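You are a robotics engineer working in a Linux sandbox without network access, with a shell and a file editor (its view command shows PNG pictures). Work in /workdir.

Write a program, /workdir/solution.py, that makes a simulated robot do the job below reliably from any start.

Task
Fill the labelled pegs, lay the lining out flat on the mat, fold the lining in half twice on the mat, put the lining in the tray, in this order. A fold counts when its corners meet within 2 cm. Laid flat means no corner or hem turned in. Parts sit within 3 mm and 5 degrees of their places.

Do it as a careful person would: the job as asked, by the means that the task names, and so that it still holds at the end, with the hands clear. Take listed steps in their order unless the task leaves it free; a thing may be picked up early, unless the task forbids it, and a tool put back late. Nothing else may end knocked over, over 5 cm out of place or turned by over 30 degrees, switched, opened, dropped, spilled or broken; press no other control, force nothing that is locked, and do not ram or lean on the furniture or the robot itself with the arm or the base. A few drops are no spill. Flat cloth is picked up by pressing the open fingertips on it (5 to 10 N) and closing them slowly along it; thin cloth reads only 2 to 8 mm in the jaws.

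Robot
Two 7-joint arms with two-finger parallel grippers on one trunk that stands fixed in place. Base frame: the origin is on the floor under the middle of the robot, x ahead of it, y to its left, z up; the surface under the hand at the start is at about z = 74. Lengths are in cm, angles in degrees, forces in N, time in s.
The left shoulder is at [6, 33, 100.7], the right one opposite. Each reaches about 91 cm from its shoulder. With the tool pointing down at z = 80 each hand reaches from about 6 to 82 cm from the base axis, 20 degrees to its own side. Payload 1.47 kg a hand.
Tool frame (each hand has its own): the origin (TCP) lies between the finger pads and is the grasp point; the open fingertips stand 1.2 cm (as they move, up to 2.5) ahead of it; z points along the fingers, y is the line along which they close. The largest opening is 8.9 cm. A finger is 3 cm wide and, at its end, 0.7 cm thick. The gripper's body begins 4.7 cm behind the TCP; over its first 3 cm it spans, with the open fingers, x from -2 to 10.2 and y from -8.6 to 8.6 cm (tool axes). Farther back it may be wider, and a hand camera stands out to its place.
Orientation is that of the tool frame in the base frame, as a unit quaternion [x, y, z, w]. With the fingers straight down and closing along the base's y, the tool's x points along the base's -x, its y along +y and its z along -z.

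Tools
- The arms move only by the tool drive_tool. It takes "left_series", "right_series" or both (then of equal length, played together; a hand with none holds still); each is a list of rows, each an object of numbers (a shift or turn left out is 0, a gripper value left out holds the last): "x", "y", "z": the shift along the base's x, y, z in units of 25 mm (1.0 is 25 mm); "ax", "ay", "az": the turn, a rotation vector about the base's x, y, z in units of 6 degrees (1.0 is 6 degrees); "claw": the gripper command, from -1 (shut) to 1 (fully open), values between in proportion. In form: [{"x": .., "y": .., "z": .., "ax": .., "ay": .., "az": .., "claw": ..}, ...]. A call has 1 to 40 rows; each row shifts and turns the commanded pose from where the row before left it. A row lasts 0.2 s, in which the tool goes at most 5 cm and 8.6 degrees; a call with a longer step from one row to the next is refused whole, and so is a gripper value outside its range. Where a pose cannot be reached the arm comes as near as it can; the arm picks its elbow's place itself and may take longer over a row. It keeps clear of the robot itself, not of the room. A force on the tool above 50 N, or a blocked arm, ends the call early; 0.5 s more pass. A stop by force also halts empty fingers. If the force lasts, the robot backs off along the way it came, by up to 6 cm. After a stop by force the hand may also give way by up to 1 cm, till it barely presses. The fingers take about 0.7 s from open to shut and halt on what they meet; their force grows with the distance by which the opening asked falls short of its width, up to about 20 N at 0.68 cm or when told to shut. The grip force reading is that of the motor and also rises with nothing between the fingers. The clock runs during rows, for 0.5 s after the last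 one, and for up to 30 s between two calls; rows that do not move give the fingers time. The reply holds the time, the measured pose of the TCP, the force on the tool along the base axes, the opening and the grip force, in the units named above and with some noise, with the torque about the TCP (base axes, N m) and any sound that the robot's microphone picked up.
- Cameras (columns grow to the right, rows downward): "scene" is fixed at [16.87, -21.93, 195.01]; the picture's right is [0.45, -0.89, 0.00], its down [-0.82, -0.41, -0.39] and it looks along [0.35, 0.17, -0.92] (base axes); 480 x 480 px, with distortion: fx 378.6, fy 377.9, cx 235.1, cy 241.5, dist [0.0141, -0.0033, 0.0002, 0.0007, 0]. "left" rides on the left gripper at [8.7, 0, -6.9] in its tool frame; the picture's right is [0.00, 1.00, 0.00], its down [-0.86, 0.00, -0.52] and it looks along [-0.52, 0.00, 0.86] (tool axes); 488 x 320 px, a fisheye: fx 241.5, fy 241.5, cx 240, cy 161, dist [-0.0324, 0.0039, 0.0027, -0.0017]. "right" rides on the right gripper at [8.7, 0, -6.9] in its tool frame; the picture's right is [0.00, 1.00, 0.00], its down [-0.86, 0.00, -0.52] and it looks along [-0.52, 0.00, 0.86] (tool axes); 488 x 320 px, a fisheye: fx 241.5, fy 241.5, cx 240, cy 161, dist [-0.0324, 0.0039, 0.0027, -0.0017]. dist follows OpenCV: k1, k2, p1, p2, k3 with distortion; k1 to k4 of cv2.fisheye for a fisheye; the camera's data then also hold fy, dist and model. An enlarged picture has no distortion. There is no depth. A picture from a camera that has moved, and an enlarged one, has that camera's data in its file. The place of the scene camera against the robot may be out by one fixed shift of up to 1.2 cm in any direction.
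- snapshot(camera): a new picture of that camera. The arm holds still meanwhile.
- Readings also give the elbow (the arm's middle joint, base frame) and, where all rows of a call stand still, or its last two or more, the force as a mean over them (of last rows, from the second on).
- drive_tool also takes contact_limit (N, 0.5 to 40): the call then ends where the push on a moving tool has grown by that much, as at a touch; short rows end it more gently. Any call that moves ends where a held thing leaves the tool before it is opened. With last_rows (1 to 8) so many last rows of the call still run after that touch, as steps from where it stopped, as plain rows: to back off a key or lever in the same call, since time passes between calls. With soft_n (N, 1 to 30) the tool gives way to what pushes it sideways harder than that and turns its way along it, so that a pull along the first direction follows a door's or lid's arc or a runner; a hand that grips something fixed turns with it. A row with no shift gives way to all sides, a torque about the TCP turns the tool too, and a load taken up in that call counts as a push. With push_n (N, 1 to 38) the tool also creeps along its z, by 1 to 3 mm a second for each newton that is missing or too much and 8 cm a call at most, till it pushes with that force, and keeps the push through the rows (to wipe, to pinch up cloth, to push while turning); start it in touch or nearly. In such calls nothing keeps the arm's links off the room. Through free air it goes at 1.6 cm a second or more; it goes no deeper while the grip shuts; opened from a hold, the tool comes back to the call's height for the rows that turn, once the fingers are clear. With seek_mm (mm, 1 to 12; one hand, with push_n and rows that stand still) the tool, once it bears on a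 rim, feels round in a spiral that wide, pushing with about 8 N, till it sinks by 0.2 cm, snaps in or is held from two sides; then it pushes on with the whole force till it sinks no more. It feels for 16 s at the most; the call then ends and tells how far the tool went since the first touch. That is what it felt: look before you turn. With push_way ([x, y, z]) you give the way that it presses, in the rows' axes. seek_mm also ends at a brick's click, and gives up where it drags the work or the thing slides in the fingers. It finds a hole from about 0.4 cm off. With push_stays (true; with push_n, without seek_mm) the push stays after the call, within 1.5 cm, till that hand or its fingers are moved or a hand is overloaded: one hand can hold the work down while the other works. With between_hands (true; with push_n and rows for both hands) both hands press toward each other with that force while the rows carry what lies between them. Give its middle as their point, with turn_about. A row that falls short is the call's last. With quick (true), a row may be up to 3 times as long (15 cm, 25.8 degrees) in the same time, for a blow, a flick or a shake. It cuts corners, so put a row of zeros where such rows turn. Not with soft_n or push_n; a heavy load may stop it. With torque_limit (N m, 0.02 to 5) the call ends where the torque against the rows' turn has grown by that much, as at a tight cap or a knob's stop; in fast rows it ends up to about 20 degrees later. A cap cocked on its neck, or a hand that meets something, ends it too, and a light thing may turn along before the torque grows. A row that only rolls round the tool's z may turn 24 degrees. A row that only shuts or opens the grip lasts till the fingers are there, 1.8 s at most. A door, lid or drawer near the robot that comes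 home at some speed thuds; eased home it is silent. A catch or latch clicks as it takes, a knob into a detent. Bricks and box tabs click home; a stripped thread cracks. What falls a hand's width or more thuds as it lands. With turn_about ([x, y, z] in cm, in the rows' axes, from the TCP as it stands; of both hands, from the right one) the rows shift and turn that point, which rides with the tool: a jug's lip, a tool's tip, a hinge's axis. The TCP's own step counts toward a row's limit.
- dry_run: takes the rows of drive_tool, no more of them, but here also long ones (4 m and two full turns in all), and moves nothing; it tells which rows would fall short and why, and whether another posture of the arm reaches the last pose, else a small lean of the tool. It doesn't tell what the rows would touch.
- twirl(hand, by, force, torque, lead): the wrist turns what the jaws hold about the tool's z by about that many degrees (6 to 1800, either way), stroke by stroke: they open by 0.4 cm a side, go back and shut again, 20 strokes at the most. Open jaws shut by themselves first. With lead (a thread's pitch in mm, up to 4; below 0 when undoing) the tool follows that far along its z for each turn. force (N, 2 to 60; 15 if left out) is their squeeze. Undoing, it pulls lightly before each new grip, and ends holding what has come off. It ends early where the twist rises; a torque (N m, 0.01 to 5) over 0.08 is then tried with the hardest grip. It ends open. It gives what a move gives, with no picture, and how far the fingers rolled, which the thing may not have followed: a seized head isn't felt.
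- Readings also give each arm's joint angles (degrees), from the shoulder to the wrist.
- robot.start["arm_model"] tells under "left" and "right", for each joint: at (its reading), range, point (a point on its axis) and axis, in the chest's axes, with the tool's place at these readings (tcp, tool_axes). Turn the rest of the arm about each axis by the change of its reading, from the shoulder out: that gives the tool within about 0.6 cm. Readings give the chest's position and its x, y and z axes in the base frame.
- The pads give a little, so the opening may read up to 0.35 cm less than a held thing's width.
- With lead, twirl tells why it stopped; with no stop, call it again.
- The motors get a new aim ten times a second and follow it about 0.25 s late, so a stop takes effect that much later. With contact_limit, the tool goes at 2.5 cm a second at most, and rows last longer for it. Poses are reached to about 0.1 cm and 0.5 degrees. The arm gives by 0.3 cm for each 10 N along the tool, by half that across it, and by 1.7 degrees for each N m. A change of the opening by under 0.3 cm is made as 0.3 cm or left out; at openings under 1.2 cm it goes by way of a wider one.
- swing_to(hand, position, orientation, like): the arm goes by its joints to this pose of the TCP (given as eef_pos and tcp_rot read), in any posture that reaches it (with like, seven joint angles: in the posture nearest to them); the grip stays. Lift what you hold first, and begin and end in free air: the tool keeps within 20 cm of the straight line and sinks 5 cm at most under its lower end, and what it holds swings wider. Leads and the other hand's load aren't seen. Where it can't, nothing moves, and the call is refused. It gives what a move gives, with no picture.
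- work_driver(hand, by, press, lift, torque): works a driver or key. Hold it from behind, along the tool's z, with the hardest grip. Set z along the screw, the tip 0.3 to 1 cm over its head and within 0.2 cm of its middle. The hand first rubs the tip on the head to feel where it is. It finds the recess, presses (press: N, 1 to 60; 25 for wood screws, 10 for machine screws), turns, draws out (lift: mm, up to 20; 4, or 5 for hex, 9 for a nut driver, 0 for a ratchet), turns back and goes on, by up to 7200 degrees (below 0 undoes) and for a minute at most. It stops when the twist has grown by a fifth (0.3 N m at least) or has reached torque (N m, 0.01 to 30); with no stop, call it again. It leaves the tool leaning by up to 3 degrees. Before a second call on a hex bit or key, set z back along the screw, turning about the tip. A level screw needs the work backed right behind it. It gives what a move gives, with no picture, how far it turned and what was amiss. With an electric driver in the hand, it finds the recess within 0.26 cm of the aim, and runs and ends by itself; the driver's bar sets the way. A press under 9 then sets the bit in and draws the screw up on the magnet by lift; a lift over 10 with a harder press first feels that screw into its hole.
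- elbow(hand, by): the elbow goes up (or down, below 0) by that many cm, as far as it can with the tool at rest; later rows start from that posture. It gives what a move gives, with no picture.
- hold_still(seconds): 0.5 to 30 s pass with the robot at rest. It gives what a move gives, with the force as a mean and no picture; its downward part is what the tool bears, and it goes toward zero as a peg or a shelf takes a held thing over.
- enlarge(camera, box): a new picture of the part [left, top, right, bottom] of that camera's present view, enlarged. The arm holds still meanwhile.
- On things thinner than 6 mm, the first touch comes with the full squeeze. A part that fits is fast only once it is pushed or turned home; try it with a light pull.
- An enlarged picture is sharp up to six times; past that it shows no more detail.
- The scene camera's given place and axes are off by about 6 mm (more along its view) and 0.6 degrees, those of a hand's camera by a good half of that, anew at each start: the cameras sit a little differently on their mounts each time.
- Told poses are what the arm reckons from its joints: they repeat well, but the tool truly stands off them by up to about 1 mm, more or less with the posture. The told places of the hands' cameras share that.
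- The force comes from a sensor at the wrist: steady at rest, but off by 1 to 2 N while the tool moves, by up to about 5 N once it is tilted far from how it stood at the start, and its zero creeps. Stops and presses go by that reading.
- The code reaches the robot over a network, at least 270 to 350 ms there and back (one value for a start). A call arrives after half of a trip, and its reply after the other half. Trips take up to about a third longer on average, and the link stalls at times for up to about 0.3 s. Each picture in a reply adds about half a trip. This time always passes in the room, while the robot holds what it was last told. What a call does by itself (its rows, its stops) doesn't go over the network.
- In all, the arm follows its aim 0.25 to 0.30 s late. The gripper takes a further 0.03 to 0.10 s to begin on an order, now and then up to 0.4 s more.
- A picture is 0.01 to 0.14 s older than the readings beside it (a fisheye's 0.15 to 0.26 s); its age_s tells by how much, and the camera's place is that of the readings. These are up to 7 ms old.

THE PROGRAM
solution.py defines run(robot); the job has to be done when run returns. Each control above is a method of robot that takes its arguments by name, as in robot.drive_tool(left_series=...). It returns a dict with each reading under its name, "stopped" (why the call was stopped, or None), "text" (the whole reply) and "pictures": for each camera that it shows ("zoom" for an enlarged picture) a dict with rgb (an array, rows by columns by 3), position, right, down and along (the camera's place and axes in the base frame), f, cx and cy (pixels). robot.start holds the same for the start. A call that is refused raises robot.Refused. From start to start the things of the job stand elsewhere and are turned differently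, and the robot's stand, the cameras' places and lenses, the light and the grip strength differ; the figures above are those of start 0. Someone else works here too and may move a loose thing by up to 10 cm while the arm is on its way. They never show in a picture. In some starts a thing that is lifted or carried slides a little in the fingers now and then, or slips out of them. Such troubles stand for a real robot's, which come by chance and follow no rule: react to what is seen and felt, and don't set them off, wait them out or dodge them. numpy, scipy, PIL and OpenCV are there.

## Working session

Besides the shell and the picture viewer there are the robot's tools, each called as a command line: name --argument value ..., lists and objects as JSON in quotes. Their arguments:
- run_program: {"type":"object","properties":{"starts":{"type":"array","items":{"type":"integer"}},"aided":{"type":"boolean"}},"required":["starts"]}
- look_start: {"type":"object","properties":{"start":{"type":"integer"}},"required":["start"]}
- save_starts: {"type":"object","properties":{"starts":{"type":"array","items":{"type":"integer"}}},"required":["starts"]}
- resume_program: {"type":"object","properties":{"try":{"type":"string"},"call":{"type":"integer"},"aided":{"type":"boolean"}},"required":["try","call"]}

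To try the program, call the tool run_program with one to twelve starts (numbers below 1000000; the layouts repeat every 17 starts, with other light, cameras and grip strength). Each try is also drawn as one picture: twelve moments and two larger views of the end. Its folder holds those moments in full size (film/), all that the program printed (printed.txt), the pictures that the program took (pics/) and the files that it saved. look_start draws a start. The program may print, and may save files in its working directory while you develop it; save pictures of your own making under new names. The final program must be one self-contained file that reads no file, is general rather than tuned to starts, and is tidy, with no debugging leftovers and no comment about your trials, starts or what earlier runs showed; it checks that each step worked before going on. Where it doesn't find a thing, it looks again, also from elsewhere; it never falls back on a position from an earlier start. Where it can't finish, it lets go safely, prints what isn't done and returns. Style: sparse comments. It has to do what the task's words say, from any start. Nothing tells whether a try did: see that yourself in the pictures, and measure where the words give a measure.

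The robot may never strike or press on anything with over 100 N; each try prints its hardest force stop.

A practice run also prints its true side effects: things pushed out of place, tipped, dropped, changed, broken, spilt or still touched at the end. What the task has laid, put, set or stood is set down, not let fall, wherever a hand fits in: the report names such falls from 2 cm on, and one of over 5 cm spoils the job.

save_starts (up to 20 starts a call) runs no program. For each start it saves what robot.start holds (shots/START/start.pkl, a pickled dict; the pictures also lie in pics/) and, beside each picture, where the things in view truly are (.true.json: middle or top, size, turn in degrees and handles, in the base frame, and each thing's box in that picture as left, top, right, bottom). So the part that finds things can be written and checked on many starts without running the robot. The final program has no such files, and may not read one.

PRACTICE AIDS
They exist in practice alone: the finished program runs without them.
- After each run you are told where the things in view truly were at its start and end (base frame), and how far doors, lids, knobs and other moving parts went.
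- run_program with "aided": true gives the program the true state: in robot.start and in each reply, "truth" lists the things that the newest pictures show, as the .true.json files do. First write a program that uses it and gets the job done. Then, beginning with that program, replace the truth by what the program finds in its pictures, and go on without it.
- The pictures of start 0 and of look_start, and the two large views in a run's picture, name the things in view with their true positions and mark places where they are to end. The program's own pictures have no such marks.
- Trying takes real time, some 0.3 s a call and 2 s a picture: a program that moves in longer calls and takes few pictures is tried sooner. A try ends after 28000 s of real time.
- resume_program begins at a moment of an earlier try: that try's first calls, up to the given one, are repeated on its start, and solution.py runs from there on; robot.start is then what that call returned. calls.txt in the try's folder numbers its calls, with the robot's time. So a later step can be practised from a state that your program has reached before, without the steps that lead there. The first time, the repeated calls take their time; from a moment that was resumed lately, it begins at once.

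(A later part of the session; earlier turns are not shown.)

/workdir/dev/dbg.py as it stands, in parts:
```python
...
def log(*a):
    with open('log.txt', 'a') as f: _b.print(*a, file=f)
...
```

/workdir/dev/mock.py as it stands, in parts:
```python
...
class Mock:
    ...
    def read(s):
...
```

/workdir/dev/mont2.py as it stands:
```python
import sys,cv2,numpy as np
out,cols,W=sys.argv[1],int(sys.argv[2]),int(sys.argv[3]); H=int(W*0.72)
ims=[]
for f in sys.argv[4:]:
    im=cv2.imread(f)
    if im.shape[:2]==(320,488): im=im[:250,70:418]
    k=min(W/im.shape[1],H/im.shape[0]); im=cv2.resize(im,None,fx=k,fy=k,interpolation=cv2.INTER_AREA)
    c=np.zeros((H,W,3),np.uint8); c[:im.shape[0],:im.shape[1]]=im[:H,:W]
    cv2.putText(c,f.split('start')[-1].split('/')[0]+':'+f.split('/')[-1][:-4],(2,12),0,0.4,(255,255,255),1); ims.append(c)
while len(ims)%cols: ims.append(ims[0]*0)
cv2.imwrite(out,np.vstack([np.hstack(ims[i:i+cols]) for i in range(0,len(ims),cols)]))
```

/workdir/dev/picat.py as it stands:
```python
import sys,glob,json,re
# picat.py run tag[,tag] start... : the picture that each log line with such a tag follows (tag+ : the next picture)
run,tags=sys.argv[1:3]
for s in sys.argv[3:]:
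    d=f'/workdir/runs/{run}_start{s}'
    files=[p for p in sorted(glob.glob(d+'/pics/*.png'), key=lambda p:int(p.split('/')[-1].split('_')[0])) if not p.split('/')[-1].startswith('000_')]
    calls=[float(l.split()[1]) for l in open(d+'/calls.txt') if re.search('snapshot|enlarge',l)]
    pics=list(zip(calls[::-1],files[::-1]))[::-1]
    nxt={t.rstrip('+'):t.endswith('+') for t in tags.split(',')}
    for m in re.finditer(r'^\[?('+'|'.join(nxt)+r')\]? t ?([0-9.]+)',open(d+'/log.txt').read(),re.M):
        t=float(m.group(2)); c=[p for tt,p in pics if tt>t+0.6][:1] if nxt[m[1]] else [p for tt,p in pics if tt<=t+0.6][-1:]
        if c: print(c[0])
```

View /workdir/tmp/m.png

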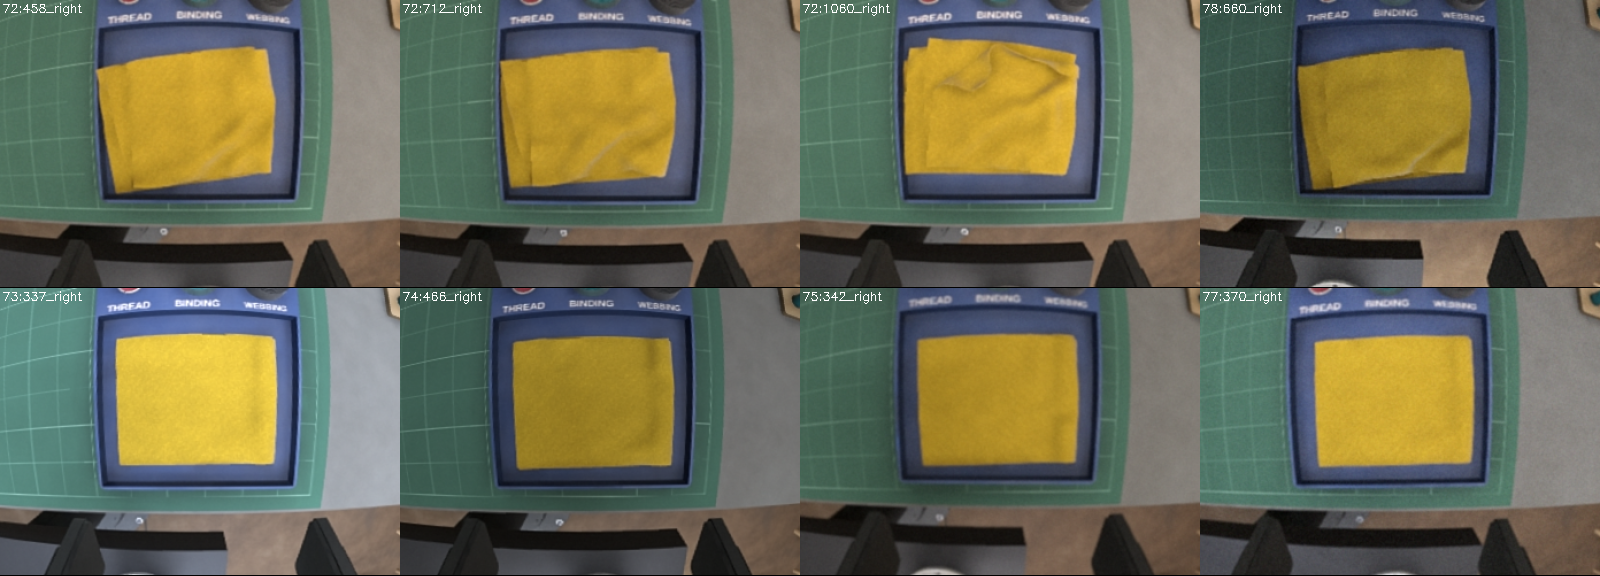

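```bash
cd /workdir; for d in runs/07[0-3]_start*; do awk -v d=$(basename $d) '/^FOLD2/{f=1; g=$5$6$7$8$9$10} /^\[faces\]/{if(f){match($0,/w[0-9.]+\/[0-9.]+/); printf "%s %s %s\n", d, substr($0,RSTART,RLENGTH), g; f=0}}' $d/log.txt; done | awk '{printf "%s:%s  ", substr($1,2,2) substr($1,10), $2} END{print ""}'
```

```text
7055:w0.59/15.1  7057:w0.6/27.8  7060:w0.66/16.9  7061:w0.65/15.9  7062:w0.67/14.2  7065:w0.55/27.9  7066:w0.6/27.9  7267:w0.54/28.1  7268:w0.64/17.0  7270:w1.36/24.2  7271:w0.6/16.7  7271:w0.48/28.0  7271:w0.6/12.1  7272:w1.36/26.6  7272:w0.53/27.9  7272:w1.21/26.4  7273:w0.63/15.3  7274:w0.72/13.2  7275:w0.63/16.9  7276:w0.53/27.5  7277:w0.63/12.0  7278:w1.19/27.4  7278:w0.63/14.6  7355:w0.64/20.9  7362:w0.67/16.7  7367:w0.88/4.6  7370:w1.24/24.8  7371:w0.63/12.9  7373:w0.67/14.0  7377:w0.59/21.4  
```

```bash
cd /workdir; cat > dev/t14.py <<'EOF'
import glob,re,ast,numpy as np,sys
np.set_printoptions(precision=1,suppress=True)
for d in sorted(sum((glob.glob(f'/workdir/runs/{r}_start*') for r in sys.argv[1:]),[])):
    L=open(d+'/log.txt').read().split('\n'); last=None; fold=None; face=None; end=None
    for l in L:
        k=lambda: np.array(ast.literal_eval(re.search(r'\[\[.*\]\]',l)[0]))
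        if l.startswith('piece') and fold is None: end=l.split('end')[1]
        if l.startswith('SLIDE') and fold is None: last=k()
        if l.startswith('[faces]') and fold is None and '[[' in l: face=k(); hand=re.search(r'l\[(.*?)\]',l)[1].split()
        if l.startswith('FOLD2'): fold=k()
        elif l.startswith('ANEW'): fold=None
        elif l.startswith('[faces]') and fold is not None:
            r=np.argsort(last[:,1])[:2]; m=np.argsort(last[:,1])[2:]
            print(d[-11:].replace('_start',':'), re.search(r'w[0-9.]+',l)[0], 'len',(last[m,1].mean()-last[r,1].mean()).round(1), 'shift by grip',(face[r,1]-last[r,1]).mean().round(1),'by fold',(fold[r,1]-face[r,1]).mean().round(1),'bottom',fold[r,1]-fold[r,1].min(),'top',fold[m,1]-fold[r,1].min(), 'bite', (face[m,1]-float(hand[1])+2.2))
            fold=None
EOF
python3 dev/t14.py 070 072 073
```

```text
070:55 w0.59 len 39.1 shift by grip 0.1 by fold -0.2 bottom [0.  0.5] top [ 0.4 -0.1] bite [1.4 2.1]
070:57 w0.6 len 39.5 shift by grip 0.2 by fold 0.0 bottom [0.  0.1] top [-0.6 -0.6] bite [2.1 2.1]
070:60 w0.66 len 39.3 shift by grip 0.1 by fold 0.1 bottom [0.  0.3] top [-0.6 -0.9] bite [1.7 2.2]
070:61 w0.65 len 39.3 shift by grip 0.0 by fold 0.0 bottom [0. 0.] top [-0.1 -0.1] bite [1.7 1.9]
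070:62 w0.67 len 39.2 shift by grip 0.1 by fold 0.0 bottom [0.1 0. ] top [-0.8 -1. ] bite [2. 2.]
070:65 w0.55 len 39.4 shift by grip 0.0 by fold 0.0 bottom [0.  0.2] top [-0.3 -0.4] bite [2.1 2.4]
070:66 w0.6 len 39.2 shift by grip 0.0 by fold 0.0 bottom [0.  0.1] top [-0.8 -0.7] bite [2.1 2. ]
072:67 w0.54 len 39.0 shift by grip 0.0 by fold -0.0 bottom [0.  0.1] top [1.5 0.8] bite [1.7 1.6]
072:68 w0.64 len 39.2 shift by grip 0.0 by fold -0.0 bottom [0.  0.1] top [0.9 0.2] bite [1.9 2.2]
072:70 w1.36 len 38.4 shift by grip 0.0 by fold 0.0 bottom [0.  0.3] top [2.  1.4] bite [0.7 1.1]
072:71 w0.6 len 37.4 shift by grip 0.0 by fold 0.0 bottom [0.  0.2] top [1.1 1.1] bite [0.9 1.1]
072:71 w0.48 len 39.2 shift by grip 0.0 by fold -0.0 bottom [0.  0.3] top [1.9 1.3] bite [1.3 1.7]
072:71 w0.6 len 37.6 shift by grip 0.0 by fold -0.2 bottom [0.  0.5] top [0.9 3.4] bite [-0.1  1.2]
072:72 w1.36 len 39.0 shift by grip 0.0 by fold -0.2 bottom [0.  0.3] top [1.7 1.4] bite [1.1 1.4]
072:72 w0.53 len 38.9 shift by grip 0.0 by fold -0.1 bottom [0.  0.2] top [0.9 0.3] bite [1.5 1.9]
072:72 w1.21 len 38.8 shift by grip 0.0 by fold -0.1 bottom [0.  0.7] top [6.7 1.4] bite [1.4 1.6]
072:73 w0.63 len 39.6 shift by grip 0.1 by fold 0.0 bottom [0.  0.1] top [0.2 0.1] bite [2.1 2.2]
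072:74 w0.72 len 39.5 shift by grip 0.0 by fold 0.0 bottom [0.  0.1] top [-0.1 -0.4] bite [2.5 2.4]
072:75 w0.63 len 39.5 shift by grip 0.0 by fold 0.0 bottom [0.  0.3] top [0.1 0.2] bite [2.  2.1]
072:76 w0.53 len 39.6 shift by grip 0.0 by fold 0.0 bottom [0.  0.2] top [0.  0.3] bite [2.2 2.3]
072:77 w0.63 len 39.6 shift by grip 0.1 by fold -0.1 bottom [0. 0.] top [0.5 0.3] bite [1.7 2.1]
072:78 w1.19 len 39.4 shift by grip 0.2 by fold 0.0 bottom [0.  0.1] top [0.9 0.4] bite [1.7 2. ]
072:78 w0.63 len 39.3 shift by grip 0.1 by fold -0.2 bottom [0.  0.1] top [2.5 0.7] bite [1.3 2. ]
073:55 w0.64 len 39.6 shift by grip 0.2 by fold -0.1 bottom [0.  0.2] top [-0.2 -0.2] bite [2.  2.4]
073:62 w0.67 len 39.3 shift by grip 0.0 by fold -0.0 bottom [0.  0.1] top [-0.7 -0.8] bite [2.1 2.2]
073:67 w0.88 len 39.2 shift by grip 0.1 by fold -0.1 bottom [0.2 0. ] top [ 5.8 -0.4] bite [1.9 2.3]
073:70 w1.24 len 39.0 shift by grip 1.4 by fold -0.2 bottom [0.  0.8] top [0.8 0.4] bite [1.6 2. ]
073:71 w0.63 len 38.4 shift by grip 0.0 by fold -0.0 bottom [0.  0.3] top [0.7 0.3] bite [1.  1.3]
073:73 w0.67 len 39.3 shift by grip 0.1 by fold -0.0 bottom [0.  0.5] top [0.2 0.1] bite [1.8 2.1]
073:77 w0.59 len 39.2 shift by grip 0.0 by fold 0.0 bottom [0.  0.4] top [0.1 0. ] bite [2.  1.9]
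```

```bash
cd /workdir; for s in 70 71; do sed -n '/^OFFSET/,/^FOLD2/p' runs/073_start$s/log.txt | grep -v peek | sed -E 's/ r[0-9]+ / /' | cut -c1-210; done; python3 dev/mont2.py tmp/m.png 4 400 $(python3 dev/picat.py 073 SLIDE 70 71) $(python3 dev/picat.py 072 SLIDE 71 | head -4) >/dev/null
```

```text
OFFSET 0.0
WIDTHS [16.63, 16.58, 16.58]
CHECK [-1.7 -0.  -0.1 -0. ] -0.6
[dragged] t768.9 l[ 45.1  39.5  76.1 180. ] F[-0.1 -2.8  6.1] w7.08/2.7 [[38.4,9.1,75.9],[37.3,48.3,74.1],[36.8,48.6,74.3],[37.4,9.8,74.6]] 0.52
piece [[36.6 10.5] [52.5  8.8] [52.8 45.5] [37.3 48.1]] [16.1 36.7 15.8 37.6] end [45.1 49.3]
SLIDE t 782.0 gaps [39.2, 38.8, 1.8, 0.6, 39.6, 38.4] open 0.52 top 76.0 [[38.4,9.1,75.9],[37.2,48.2,74.0],[36.8,48.6,74.3],[37.4,9.8,74.6]]
[before] t786.9 l[ 45.1  54.6  74.6 178.7] F[ 1.3 -1.4 -1.9] w4.36/0.0 [[38.4,9.1,75.9],[37.2,48.2,74.0],[36.8,48.6,74.3],[37.4,9.8,74.6]] 0.52
[faces] t797.2 l[ 45.   49.5  74.5 179.1] F[ 1.1 -1.3 -1.9] w0.32/5.1 [[38.4,10.5,75.9],[37.7,48.9,73.1],[37.3,49.3,73.3],[37.4,11.2,74.6]] 0.5
[down] t820.8 l[ 44.4   9.9  77.2 179. ] F[ 0.3 -0.3  0.8] w0.32/4.8 [[38.2,10.2,75.6],[36.7,11.0,75.5],[36.3,10.6,75.3],[37.4,10.9,74.1]] 0.27
FOLD2 t 828.4 gaps [1.8, 1.6, 1.8, 0.5, 2.0, 1.6] open 0.27 top 75.7 [[38.3,10.2,75.5],[36.7,11.0,75.5],[36.4,10.6,75.3],[37.4,11.0,74.1]]
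OFFSET 0.0
UNTWIST right [120.2, -8.0, -106.5, 129.5, -10.2, 49.0, -69.5] [108.3, 2.0, -115.6, 100.5, -0.1, 96.0, -150.7]
  now [154.9, 1.1, -161.0, 101.0, -1.5, 96.0, -149.2] [ 46.  -37.9 106.  -36.9 -15.9  -0.1] 684.8
WIDTHS [16.41, 16.57, 16.63]
CHECK [-0.1  0.6 -0.1 -0. ] -0.9
[dragged] t707.0 l[ 45.2  39.3  76.  180.1] F[-0.5 -2.1  5. ] w7.05/1.1 [[36.7,47.3,74.0],[37.0,8.6,74.3],[37.1,8.8,74.1],[36.7,46.9,74.0]] 0.51
UNTWIST right [151.9, 0.8, -158.2, 107.2, -1.4, 89.7, -174.2] [148.3, 1.5, -154.7, 101.4, -1.2, 95.4, -149.6]
  now [147.4, 1.3, -153.7, 101.0, -1.4, 95.9, -149.3] [ 46.  -38.  106.1 -37.  -15.9  -0.3] 717.6
piece [[37.3  8.9] [53.4  8.5] [52.9 46.7] [37.6 46.8]] [16.2 38.1 15.4 37.9] end [45.3 48.3]
SLIDE t 725.7 gaps [38.7, 38.1, 0.4, 0.3, 38.5, 38.3] open 0.51 top 75.9 [[36.7,47.3,74.0],[37.0,8.6,74.3],[37.1,8.8,74.1],[36.7,46.9,74.0]]
[before] t730.5 l[ 45.2  53.4  74.6 180. ] F[-1.3 -0.4  0.7] w4.41/0.0 [[36.7,47.3,74.0],[37.0,8.6,74.3],[37.1,8.8,74.1],[36.7,46.9,74.0]] 0.51
[faces] t745.3 l[ 45.3  48.6  74.6 180.1] F[-1.  -0.8  3.1] w0.36/9.2 [[36.9,47.7,73.7],[37.0,8.6,74.3],[37.1,8.8,74.1],[36.9,47.4,73.2]] 0.51
[down] t768.6 l[ 45.1   9.1  77.1 180.2] F[-0.6  0.   0.9] w0.33/7.6 [[36.7,8.8,75.0],[37.0,8.5,74.3],[37.1,8.8,74.1],[36.8,9.1,75.3]] 0.26
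FOLD2 t 775.9 gaps [0.5, 1.3, 1.0, 0.4, 0.5, 1.2] open 0.26 top 75.6 [[36.6,8.8,74.3],[37.0,8.5,74.3],[37.1,8.8,74.1],[36.6,9.2,75.2]]
```

View /workdir/tmp/m.png

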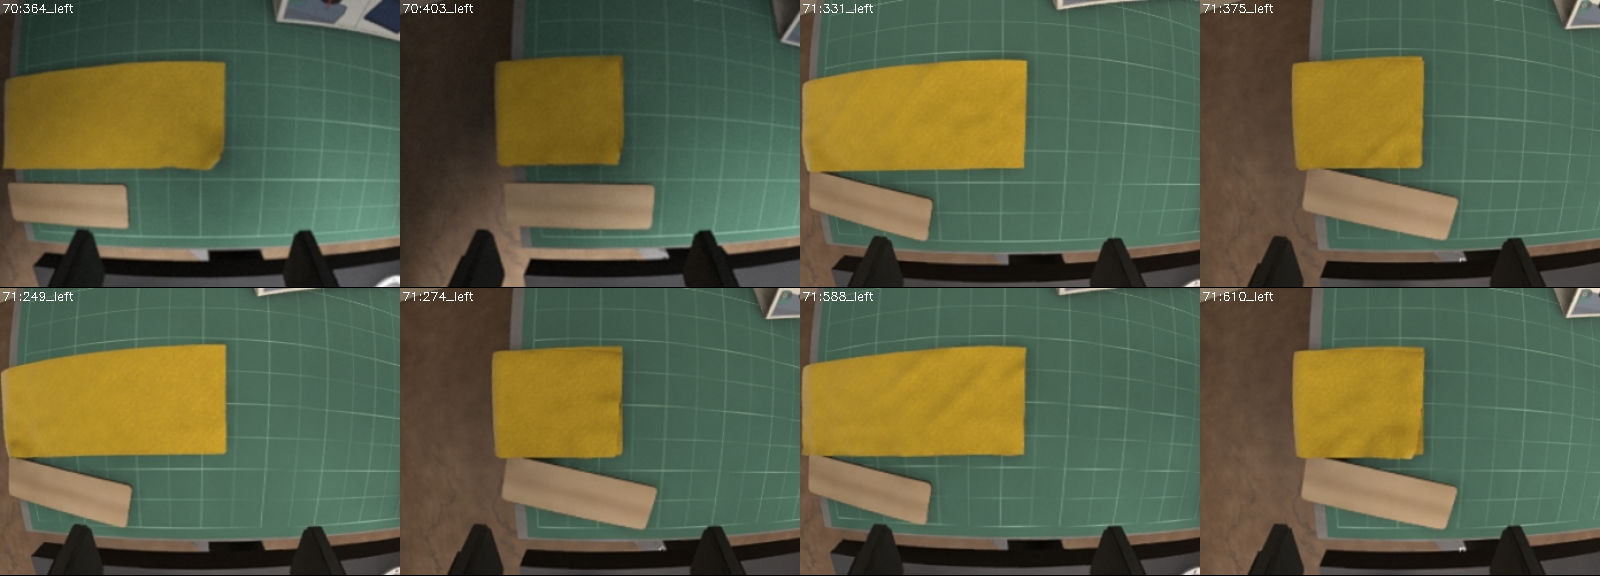

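```bash
cd /workdir; cat dev/opens.py | head -40; for s in 68 75 76 74; do echo == $s; grep -E "^(STEP|gap|hem gap|area|TROUBLE|corner|tail|  share)|\!\!" runs/073_start$s/log.txt | sed -E "s/\{.*'angle': ([0-9.]+).*\}/a\1/; s/^STEP (\w+).*/\n\1:/; s/ lack.*//; s/ +share/ sh/" | tr '\n' ' ' | sed -E 's/  (\w+:)/\n\1/g' | cut -c1-230; echo; done
```

```text
import sys,re,glob
for f in sorted(glob.glob(f'runs/{sys.argv[1]}_start*/log.txt')):
    t=open(f).read(); print('==',f.split('/')[1])
    B=t.split('[LOOK]')[1:]
    for b,n in zip(B,B[1:]):
        o=[ 'H' if '[HEAP]' in b else ' ']
        for m in re.finditer(r'^D (\w+) \[(.*?)\] low (\S+)',b,re.M): d=m[2].split(); o.append(f"{m[1][0]}{float(d[-1]):.0f}" + (f"({float(d[0]):.0f})" if m[1]=='hang' else ''))
        for m in re.finditer(r'^(corner|tail) .*\} (\d+)$|^(gap|hem gap|area) (\S+)$|^TROUBLE the lining (.*)',b,re.M): o.append(' '.join(x for x in m.groups() if x))
        print(*o,'->',n.split('\n')[0].split()[-1])
== 68
TROUBLE something is under the fingers  sh 0.256
open: corner a91.3 7 TROUBLE the lining is not in the fingers  sh 0.249
open: corner a74.8 43 TROUBLE the lining's tail is out of reach  sh 0.213
open: corner a97.4 16 tail a58.5 38 gap 22.8 area 0.33  sh 0.319
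open: corner a89.3 2 tail a59.8 33 gap 33.1 area 0.34  sh 0.324
open: corner a92.5 8 tail a99.2 15 gap 23.3 area 0.49 hem gap 29.2  sh 0.629
open: corner a94.6 9 tail a102.5 24 gap 45.5 area 0.55 TROUBLE the lining is not in the fingers  sh 0.521
open: corner a81.7 10 tail a92.2 12 gap 43.6 area 0.49 hem gap 24.6  sh 0.709
turn:  sh 0.701
turn:  sh 0.721
turn:  sh 0.724
open: corner a90.3 5 tail a50.7 43 gap 42.1 area 0.38 hem gap 26.2 

== 75
 sh 0.279
open: corner a92.8 6 tail a88.8 8 gap 38.7 area 0.54    !! 279.4 stopped in row 10 (left hand): the held thing left the tool; the commanded pose is now the measured one TROUBLE the lining is not in the fingers  sh 0.232
open: corner a81.4 17 tail a91.5 15 gap 32.6 area 0.41 hem gap 29.5  sh 0.536
open: corner a90.3 7 tail a70.9 25 gap 39.9 area 0.41 hem gap 28.4  sh 0.588
open: corner a86.6 8 tail a86.3 9 gap 47.7 area 0.53    !! 569.5 stopped in row 8 (left hand): the held thing left the tool; the commanded pose is now the measured one TROUBLE the lining is not in the fingers  sh 0.223
open: corner a83.3 20 tail a98.2 13 gap 32.4 area 0.43 hem gap 32.0  sh 0.482
open: corner a71.1 21 tail a88.6 3 gap 43.5 area 0.52 hem gap 24.1  sh 0.635
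open: corner a58.1 39 tail a86.8 5 gap 43.5 area 0.52 hem gap 30.9  sh 0.754
align: 

== 76
 sh 0.264
open: corner a91.9 29 tail a87.3 6 gap 27.0 area 0.38 hem gap 23.8  sh 0.555
open: corner a90.0 5 tail a117.7 48 gap 43.6 area 0.68  sh 0.693
align:  sh 0.717
comb:  sh 0.601
stretch:  sh 0.673
stretch:  sh 0.668
stretch:  sh 0.677
turn:  sh 0.535
open: corner a83.5 9 tail a31.7 67 gap 44.6 area 0.49 TROUBLE the lining is not in the fingers  sh 0.504
open: corner a94.9 11 tail a96.6 11 gap 46.3 area 0.5 hem gap 29.0  sh 0.459
open: corner a96.9 16 tail a113.7 28 gap 37.4 area 0.64  sh 0.63
open: corner a91.3 6 tail a87.9 4 gap 44.5 area 0.51 hem gap 23.0  sh 0.625
open: corner a99.5 26 tail a141.0 58 gap 38.2 area 0.57 hem gap 34.3 

== 74
TROUBLE something is under the fingers    !! 157.4 stopped in row 12 (right hand): the held thing left the tool; the commanded pose is now the measured one TROUBLE the roll of binding slipped out    !! 186.2 stopped in row 10 (rig
open: corner a82.9 9 tail a81.7 20 gap 41.7 area 0.52 hem gap 24.4  sh 0.73
turn:  sh 0.816
turn:  sh 0.844
turn:  sh 0.804
open: corner a88.7 3 tail a93.2 8 gap 44.9 area 0.54 hem gap 29.1  sh 0.473
open: corner a93.1 8 tail a86.8 16 gap 28.2 area 0.35 gap 40.1 area 0.22  sh 0.226
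open: corner a87.5 18 tail a128.6 52 gap 34.5 area 0.63 hem gap 24.6  sh 0.667
turn:  sh 0.63
turn:  sh 0.767
comb: 
grep: warning: stray \ before !
grep: warning: stray \ before !
grep: warning: stray \ before !
grep: warning: stray \ before !
grep: warning: stray \ before !
grep: warning: stray \ before !
grep: warning: stray \ before !
grep: warning: stray \ before !
```

```bash
cd /workdir; python3 dev/mont2.py tmp/m.png 9 190 $(python3 dev/picat.py 073 LOOK 68 75 76 74 78) >/dev/null
```

```text
(no output)
```

View /workdir/tmp/m.png

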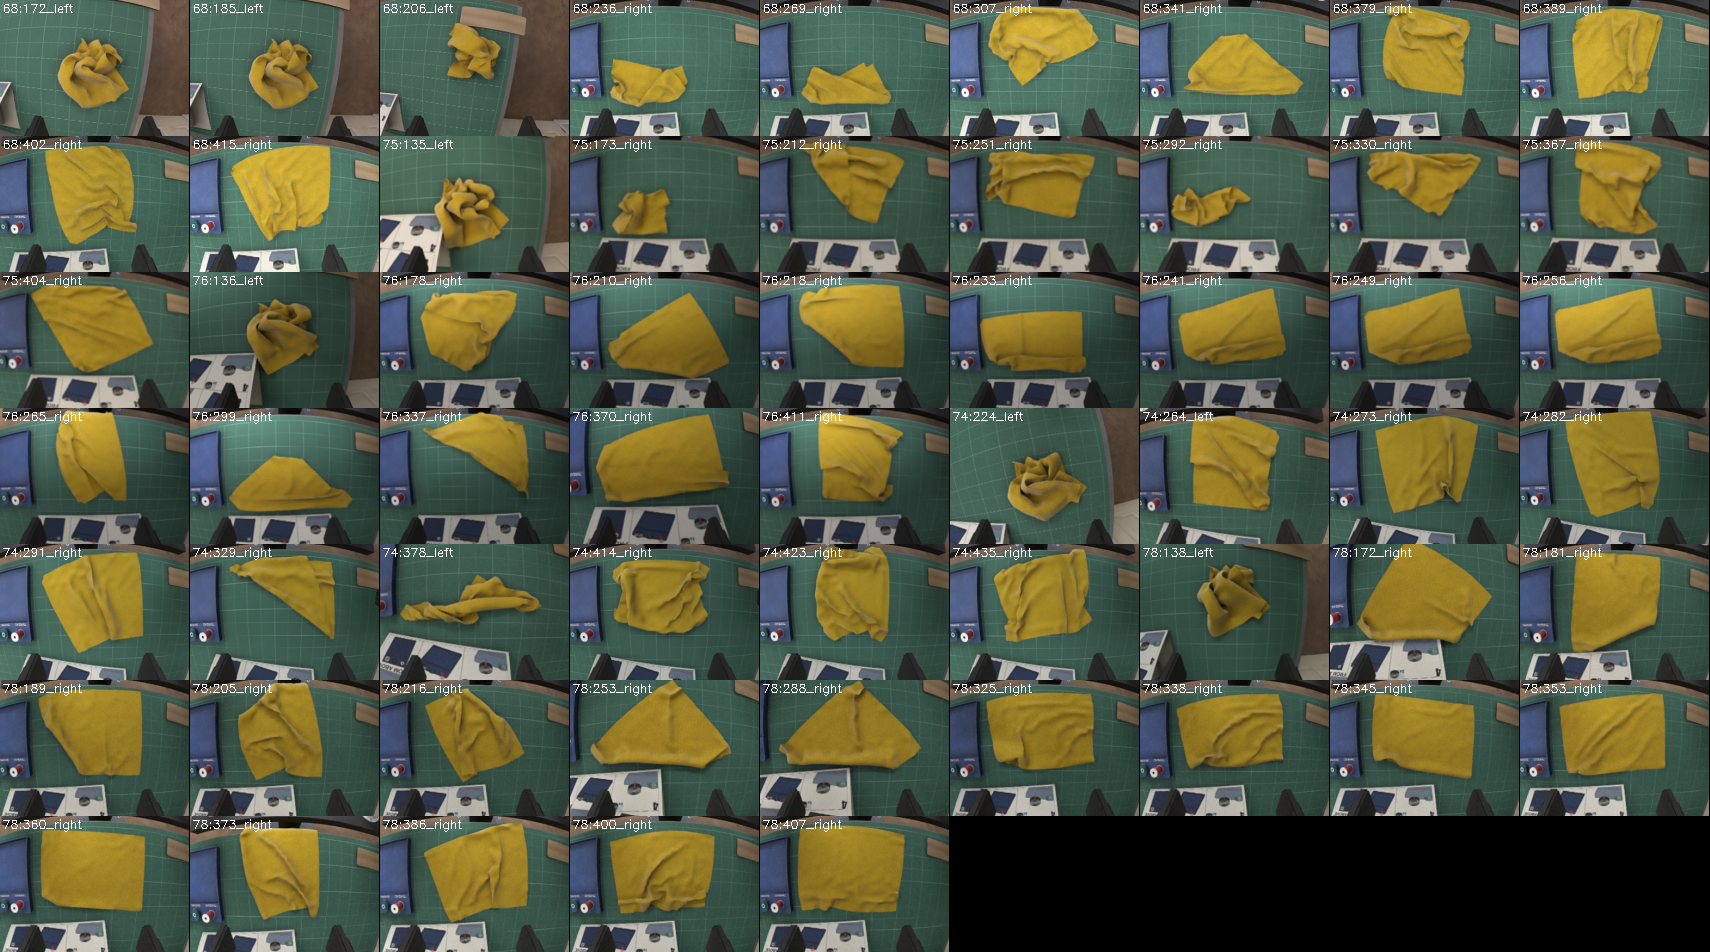

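```bash
cd /workdir; grep -E "^(gap|hem gap|area|TROUBLE|   \{|\[triangle|\[pinched)" runs/073_start78/log.txt | sed -E 's/ r[0-9]+ / /; s/F\[[^]]*\]//' | sed -n '7,22p' | cut -c1-230; echo; cat runs/07[23]_start*/log.txt | grep -E "^(gap|hem gap|area|TROUBLE the lining|STEP|  share|\[triangle|   \{)" > tmp/all.txt; python3 - <<'EOF'
import re,collections
L=open('/workdir/tmp/all.txt').read().split('STEP ')
rows=[]
for b in L:
    if not b.startswith('open'): continue
    g=re.findall(r'^gap (\S+)',b,re.M); h=re.findall(r'^hem gap (\S+)',b,re.M); sh=re.findall(r'share (\S+)',b); tr=re.findall(r'TROUBLE the lining(.*)',b); ar=re.findall(r'^area (\S+)',b,re.M)
    rows.append((float(g[0]) if g else 0, ar[0] if ar else '-', len(re.findall(r'^   \{',b,re.M)), h[0] if h else '-', tr[0][:12] if tr else '', sh[0] if sh else '-'))
for r in sorted(rows): print(*r,end=' | ')
EOF
```

```text
[pinched] t420.3 l[ 32.5 -20.7  79.  288.6]  w0.2/28.1 [[58.5,-11.5,74.1],[47.5,13.9,74.1],[36.3,-10.7,74.1],[30.2,-21.5,74.5]] 0.56
[pinched] t456.0 r[  41.1   -4.3   79.1 -140.8]  w0.23/27.9 [[47.5,22.1,74.1],[41.8,-6.5,74.1],[43.4,7.7,74.1],[45.0,38.1,77.6]] 0.45
gap 45.2
   {'tip': [32.2, 2.9], 'meet': [32.2, 2.9], 'inward': [1.0, -0.0], 'crooked': 0.05, 'angle': 90.3, 'runs': [12.2, 12.2]} 7 32.2
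[triangle] t477.4  [[32.4,2.9,74.1],[52.3,-21.9,74.5],[38.7,-3.0,74.1],[56.2,22.0,74.1]] 0.52
area 0.56
[pinched] t492.1 l[36.2  0.9 79.2 42.2]  w0.07/23.3 [[32.4,3.1,74.1],[52.3,-21.8,74.5],[38.7,-3.1,74.1],[54.5,22.6,74.1]] 0.54
TROUBLE the lining is not in the fingers
[pinched] t517.5 l[54.  18.3 79.1 21.1]  w0.23/28.3 [[31.0,2.5,74.1],[54.9,-23.4,74.1],[38.8,-2.6,74.1],[55.9,19.8,75.1]] 0.56
[pinched] t544.1 r[  47.4   -3.3   79.  -114.1]  w0.23/25.1 [[41.8,12.8,75.0],[49.0,-4.9,74.1],[48.6,12.3,74.1],[44.4,38.5,78.1]] 0.46
gap 44.2
   {'tip': [32.1, 2.1], 'meet': [32.1, 2.1], 'inward': [1.0, -0.1], 'crooked': 0.03, 'angle': 86.1, 'runs': [9.0, 11.2]} 4 31.6
[triangle] t564.2  [[32.4,2.0,74.1],[53.3,-22.7,74.8],[39.8,-3.4,74.1],[55.7,23.1,74.1]] 0.56
area 0.59
[pinched] t574.5 l[36.3  0.2 79.1 43.9]  w0.07/19.1 [[32.4,2.2,74.1],[53.3,-22.7,74.8],[39.8,-3.4,74.1],[53.3,22.7,74.1]] 0.56
TROUBLE the lining is not in the fingers

0 - 0 -  0.233 | 0 - 0 -  0.236 | 0 - 0 -  0.241 | 0 - 0 -  0.253 | 0 - 0 -  0.259 | 0 - 0 -  0.316 | 0 - 0 -  0.339 | 0 - 0 -  0.357 | 0 - 0 -  0.36 | 0 - 0 -  0.374 | 0 - 0 -  cannot be c 0.154 | 0 - 0 -  is not in t 0.249 | 0 - 0 -  is not in t 0.249 | 0 - 0 -  is not in t 0.581 | 0 - 0 - 's tail is o 0.206 | 0 - 0 - 's tail is o 0.213 | 0 - 0 - 's tail is o 0.323 | 22.8 0.33 0 -  0.319 | 23.3 0.49 1 29.2  0.629 | 24.3 0.4 1 21.5  0.587 | 24.6 0.52 5 31.8  0.877 | 24.7 0.29 2 35.0  0.272 | 25.0 0.29 2 20.6  0.425 | 25.9 0.32 1 -  0.243 | 26.2 0.46 1 29.3  0.711 | 26.4 0.42 0 -  0.459 | 27.0 0.38 2 23.8  0.555 | 27.3 0.55 1 32.6  0.514 | 28.2 0.35 1 -  0.226 | 29.5 0.32 0 -  0.302 | 30.4 0.55 1 26.8  0.854 | 30.7 0.35 1 24.7  0.461 | 31.5 0.42 0 -  0.415 | 32.4 0.43 1 32.0  0.482 | 32.6 0.41 1 29.5  0.536 | 33.1 0.34 0 -  0.324 | 33.2 0.37 0 -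  0.381 | 34.3 0.55 3 27.3  0.589 | 34.5 0.63 1 24.6  0.667 | 34.7 0.64 1 30.0  0.854 | 35.2 0.48 0 -  0.478 | 35.2 0.5 0 -  0.499 | 35.6 0.58 1 26.8  0.832 | 35.8 0.67 1 -  0.671 | 36.1 0.4 1 31.6  0.648 | 36.1 0.56 1 26.4  0.833 | 36.1 0.6 0 -  0.581 | 36.5 0.56 1 28.9  0.753 | 36.6 0.52 1 24.3  0.587 | 36.8 0.35 1 33.3  0.488 | 36.8 0.58 2 31.4  0.797 | 36.9 0.52 1 28.4  0.515 | 37.4 0.61 4 35.0  0.314 | 37.4 0.64 0 -  0.63 | 37.7 0.39 1 -  is not in t 0.374 | 38.1 0.49 2 28.7  0.484 | 38.1 0.53 1 25.1  0.614 | 38.2 0.57 2 34.3  0.308 | 38.7 0.54 1 -  is not in t 0.232 | 39.0 0.68 1 -  0.666 | 39.3 0.41 0 -  0.397 | 39.9 0.41 1 28.4  0.588 | 39.9 0.61 2 24.5  0.674 | 40.0 0.43 2 30.2  0.723 | 40.0 0.69 1 -  0.716 | 40.0 0.72 1 -  0.664 | 40.1 0.5 1 23.0  0.746 | 40.2 0.59 1 30.4  0.792 | 40.5 0.52 1 24.0  0.808 | 41.7 0.47 2 -  is not in t 0.443 | 41.7 0.52 2 24.4  0.73 | 41.7 0.65 2 21.6  0.553 | 41.9 0.56 1 -  is not in t 0.571 | 42.0 0.51 1 -  is not in t 0.525 | 42.0 0.51 2 -  is not in t 0.271 | 42.1 0.38 2 26.2  0.28 | 42.1 0.43 1 29.9  0.457 | 42.4 0.72 1 -  0.748 | 42.6 0.38 2 24.6  0.63 | 42.6 0.45 3 33.2  0.746 | 42.7 0.64 1 30.6  0.822 | 42.8 0.41 0 -  0.388 | 43.5 0.52 1 24.1  0.635 | 43.5 0.52 1 30.9  0.754 | 43.6 0.49 3 24.6  0.709 | 43.6 0.68 1 -  0.674 | 43.6 0.68 1 -  0.693 | 43.7 0.62 1 30.5  0.844 | 44.2 0.42 1 24.8  0.354 | 44.2 0.52 1 31.1  0.786 | 44.2 0.59 1 -  is not in t 0.572 | 44.3 0.54 2 21.4  0.602 | 44.5 0.48 2 26.7  0.692 | 44.5 0.51 2 23.0  0.625 | 44.6 0.49 1 -  is not in t 0.504 | 44.7 0.52 1 31.4  0.391 | 44.9 0.54 2 29.1  0.473 | 44.9 0.57 1 27.1  0.81 | 45.0 0.41 1 28.6  0.69 | 45.2 0.56 1 -  is not in t 0.547 | 45.3 0.54 1 29.5  0.721 | 45.5 0.55 1 -  is not in t 0.521 | 45.6 0.58 2 31.1  0.384 | 45.8 0.42 1 25.9  0.378 | 45.9 0.47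 1 30.8  0.873 | 46.0 0.53 2 28.2  0.749 | 46.1 0.52 2 28.2  0.812 | 46.3 0.5 1 29.0  0.459 | 46.9 0.5 1 29.7  0.824 | 46.9 0.51 2 29.1  0.8 | 47.1 0.58 1 32.1  0.848 | 47.7 0.53 2 -  is not in t 0.223 | 
```

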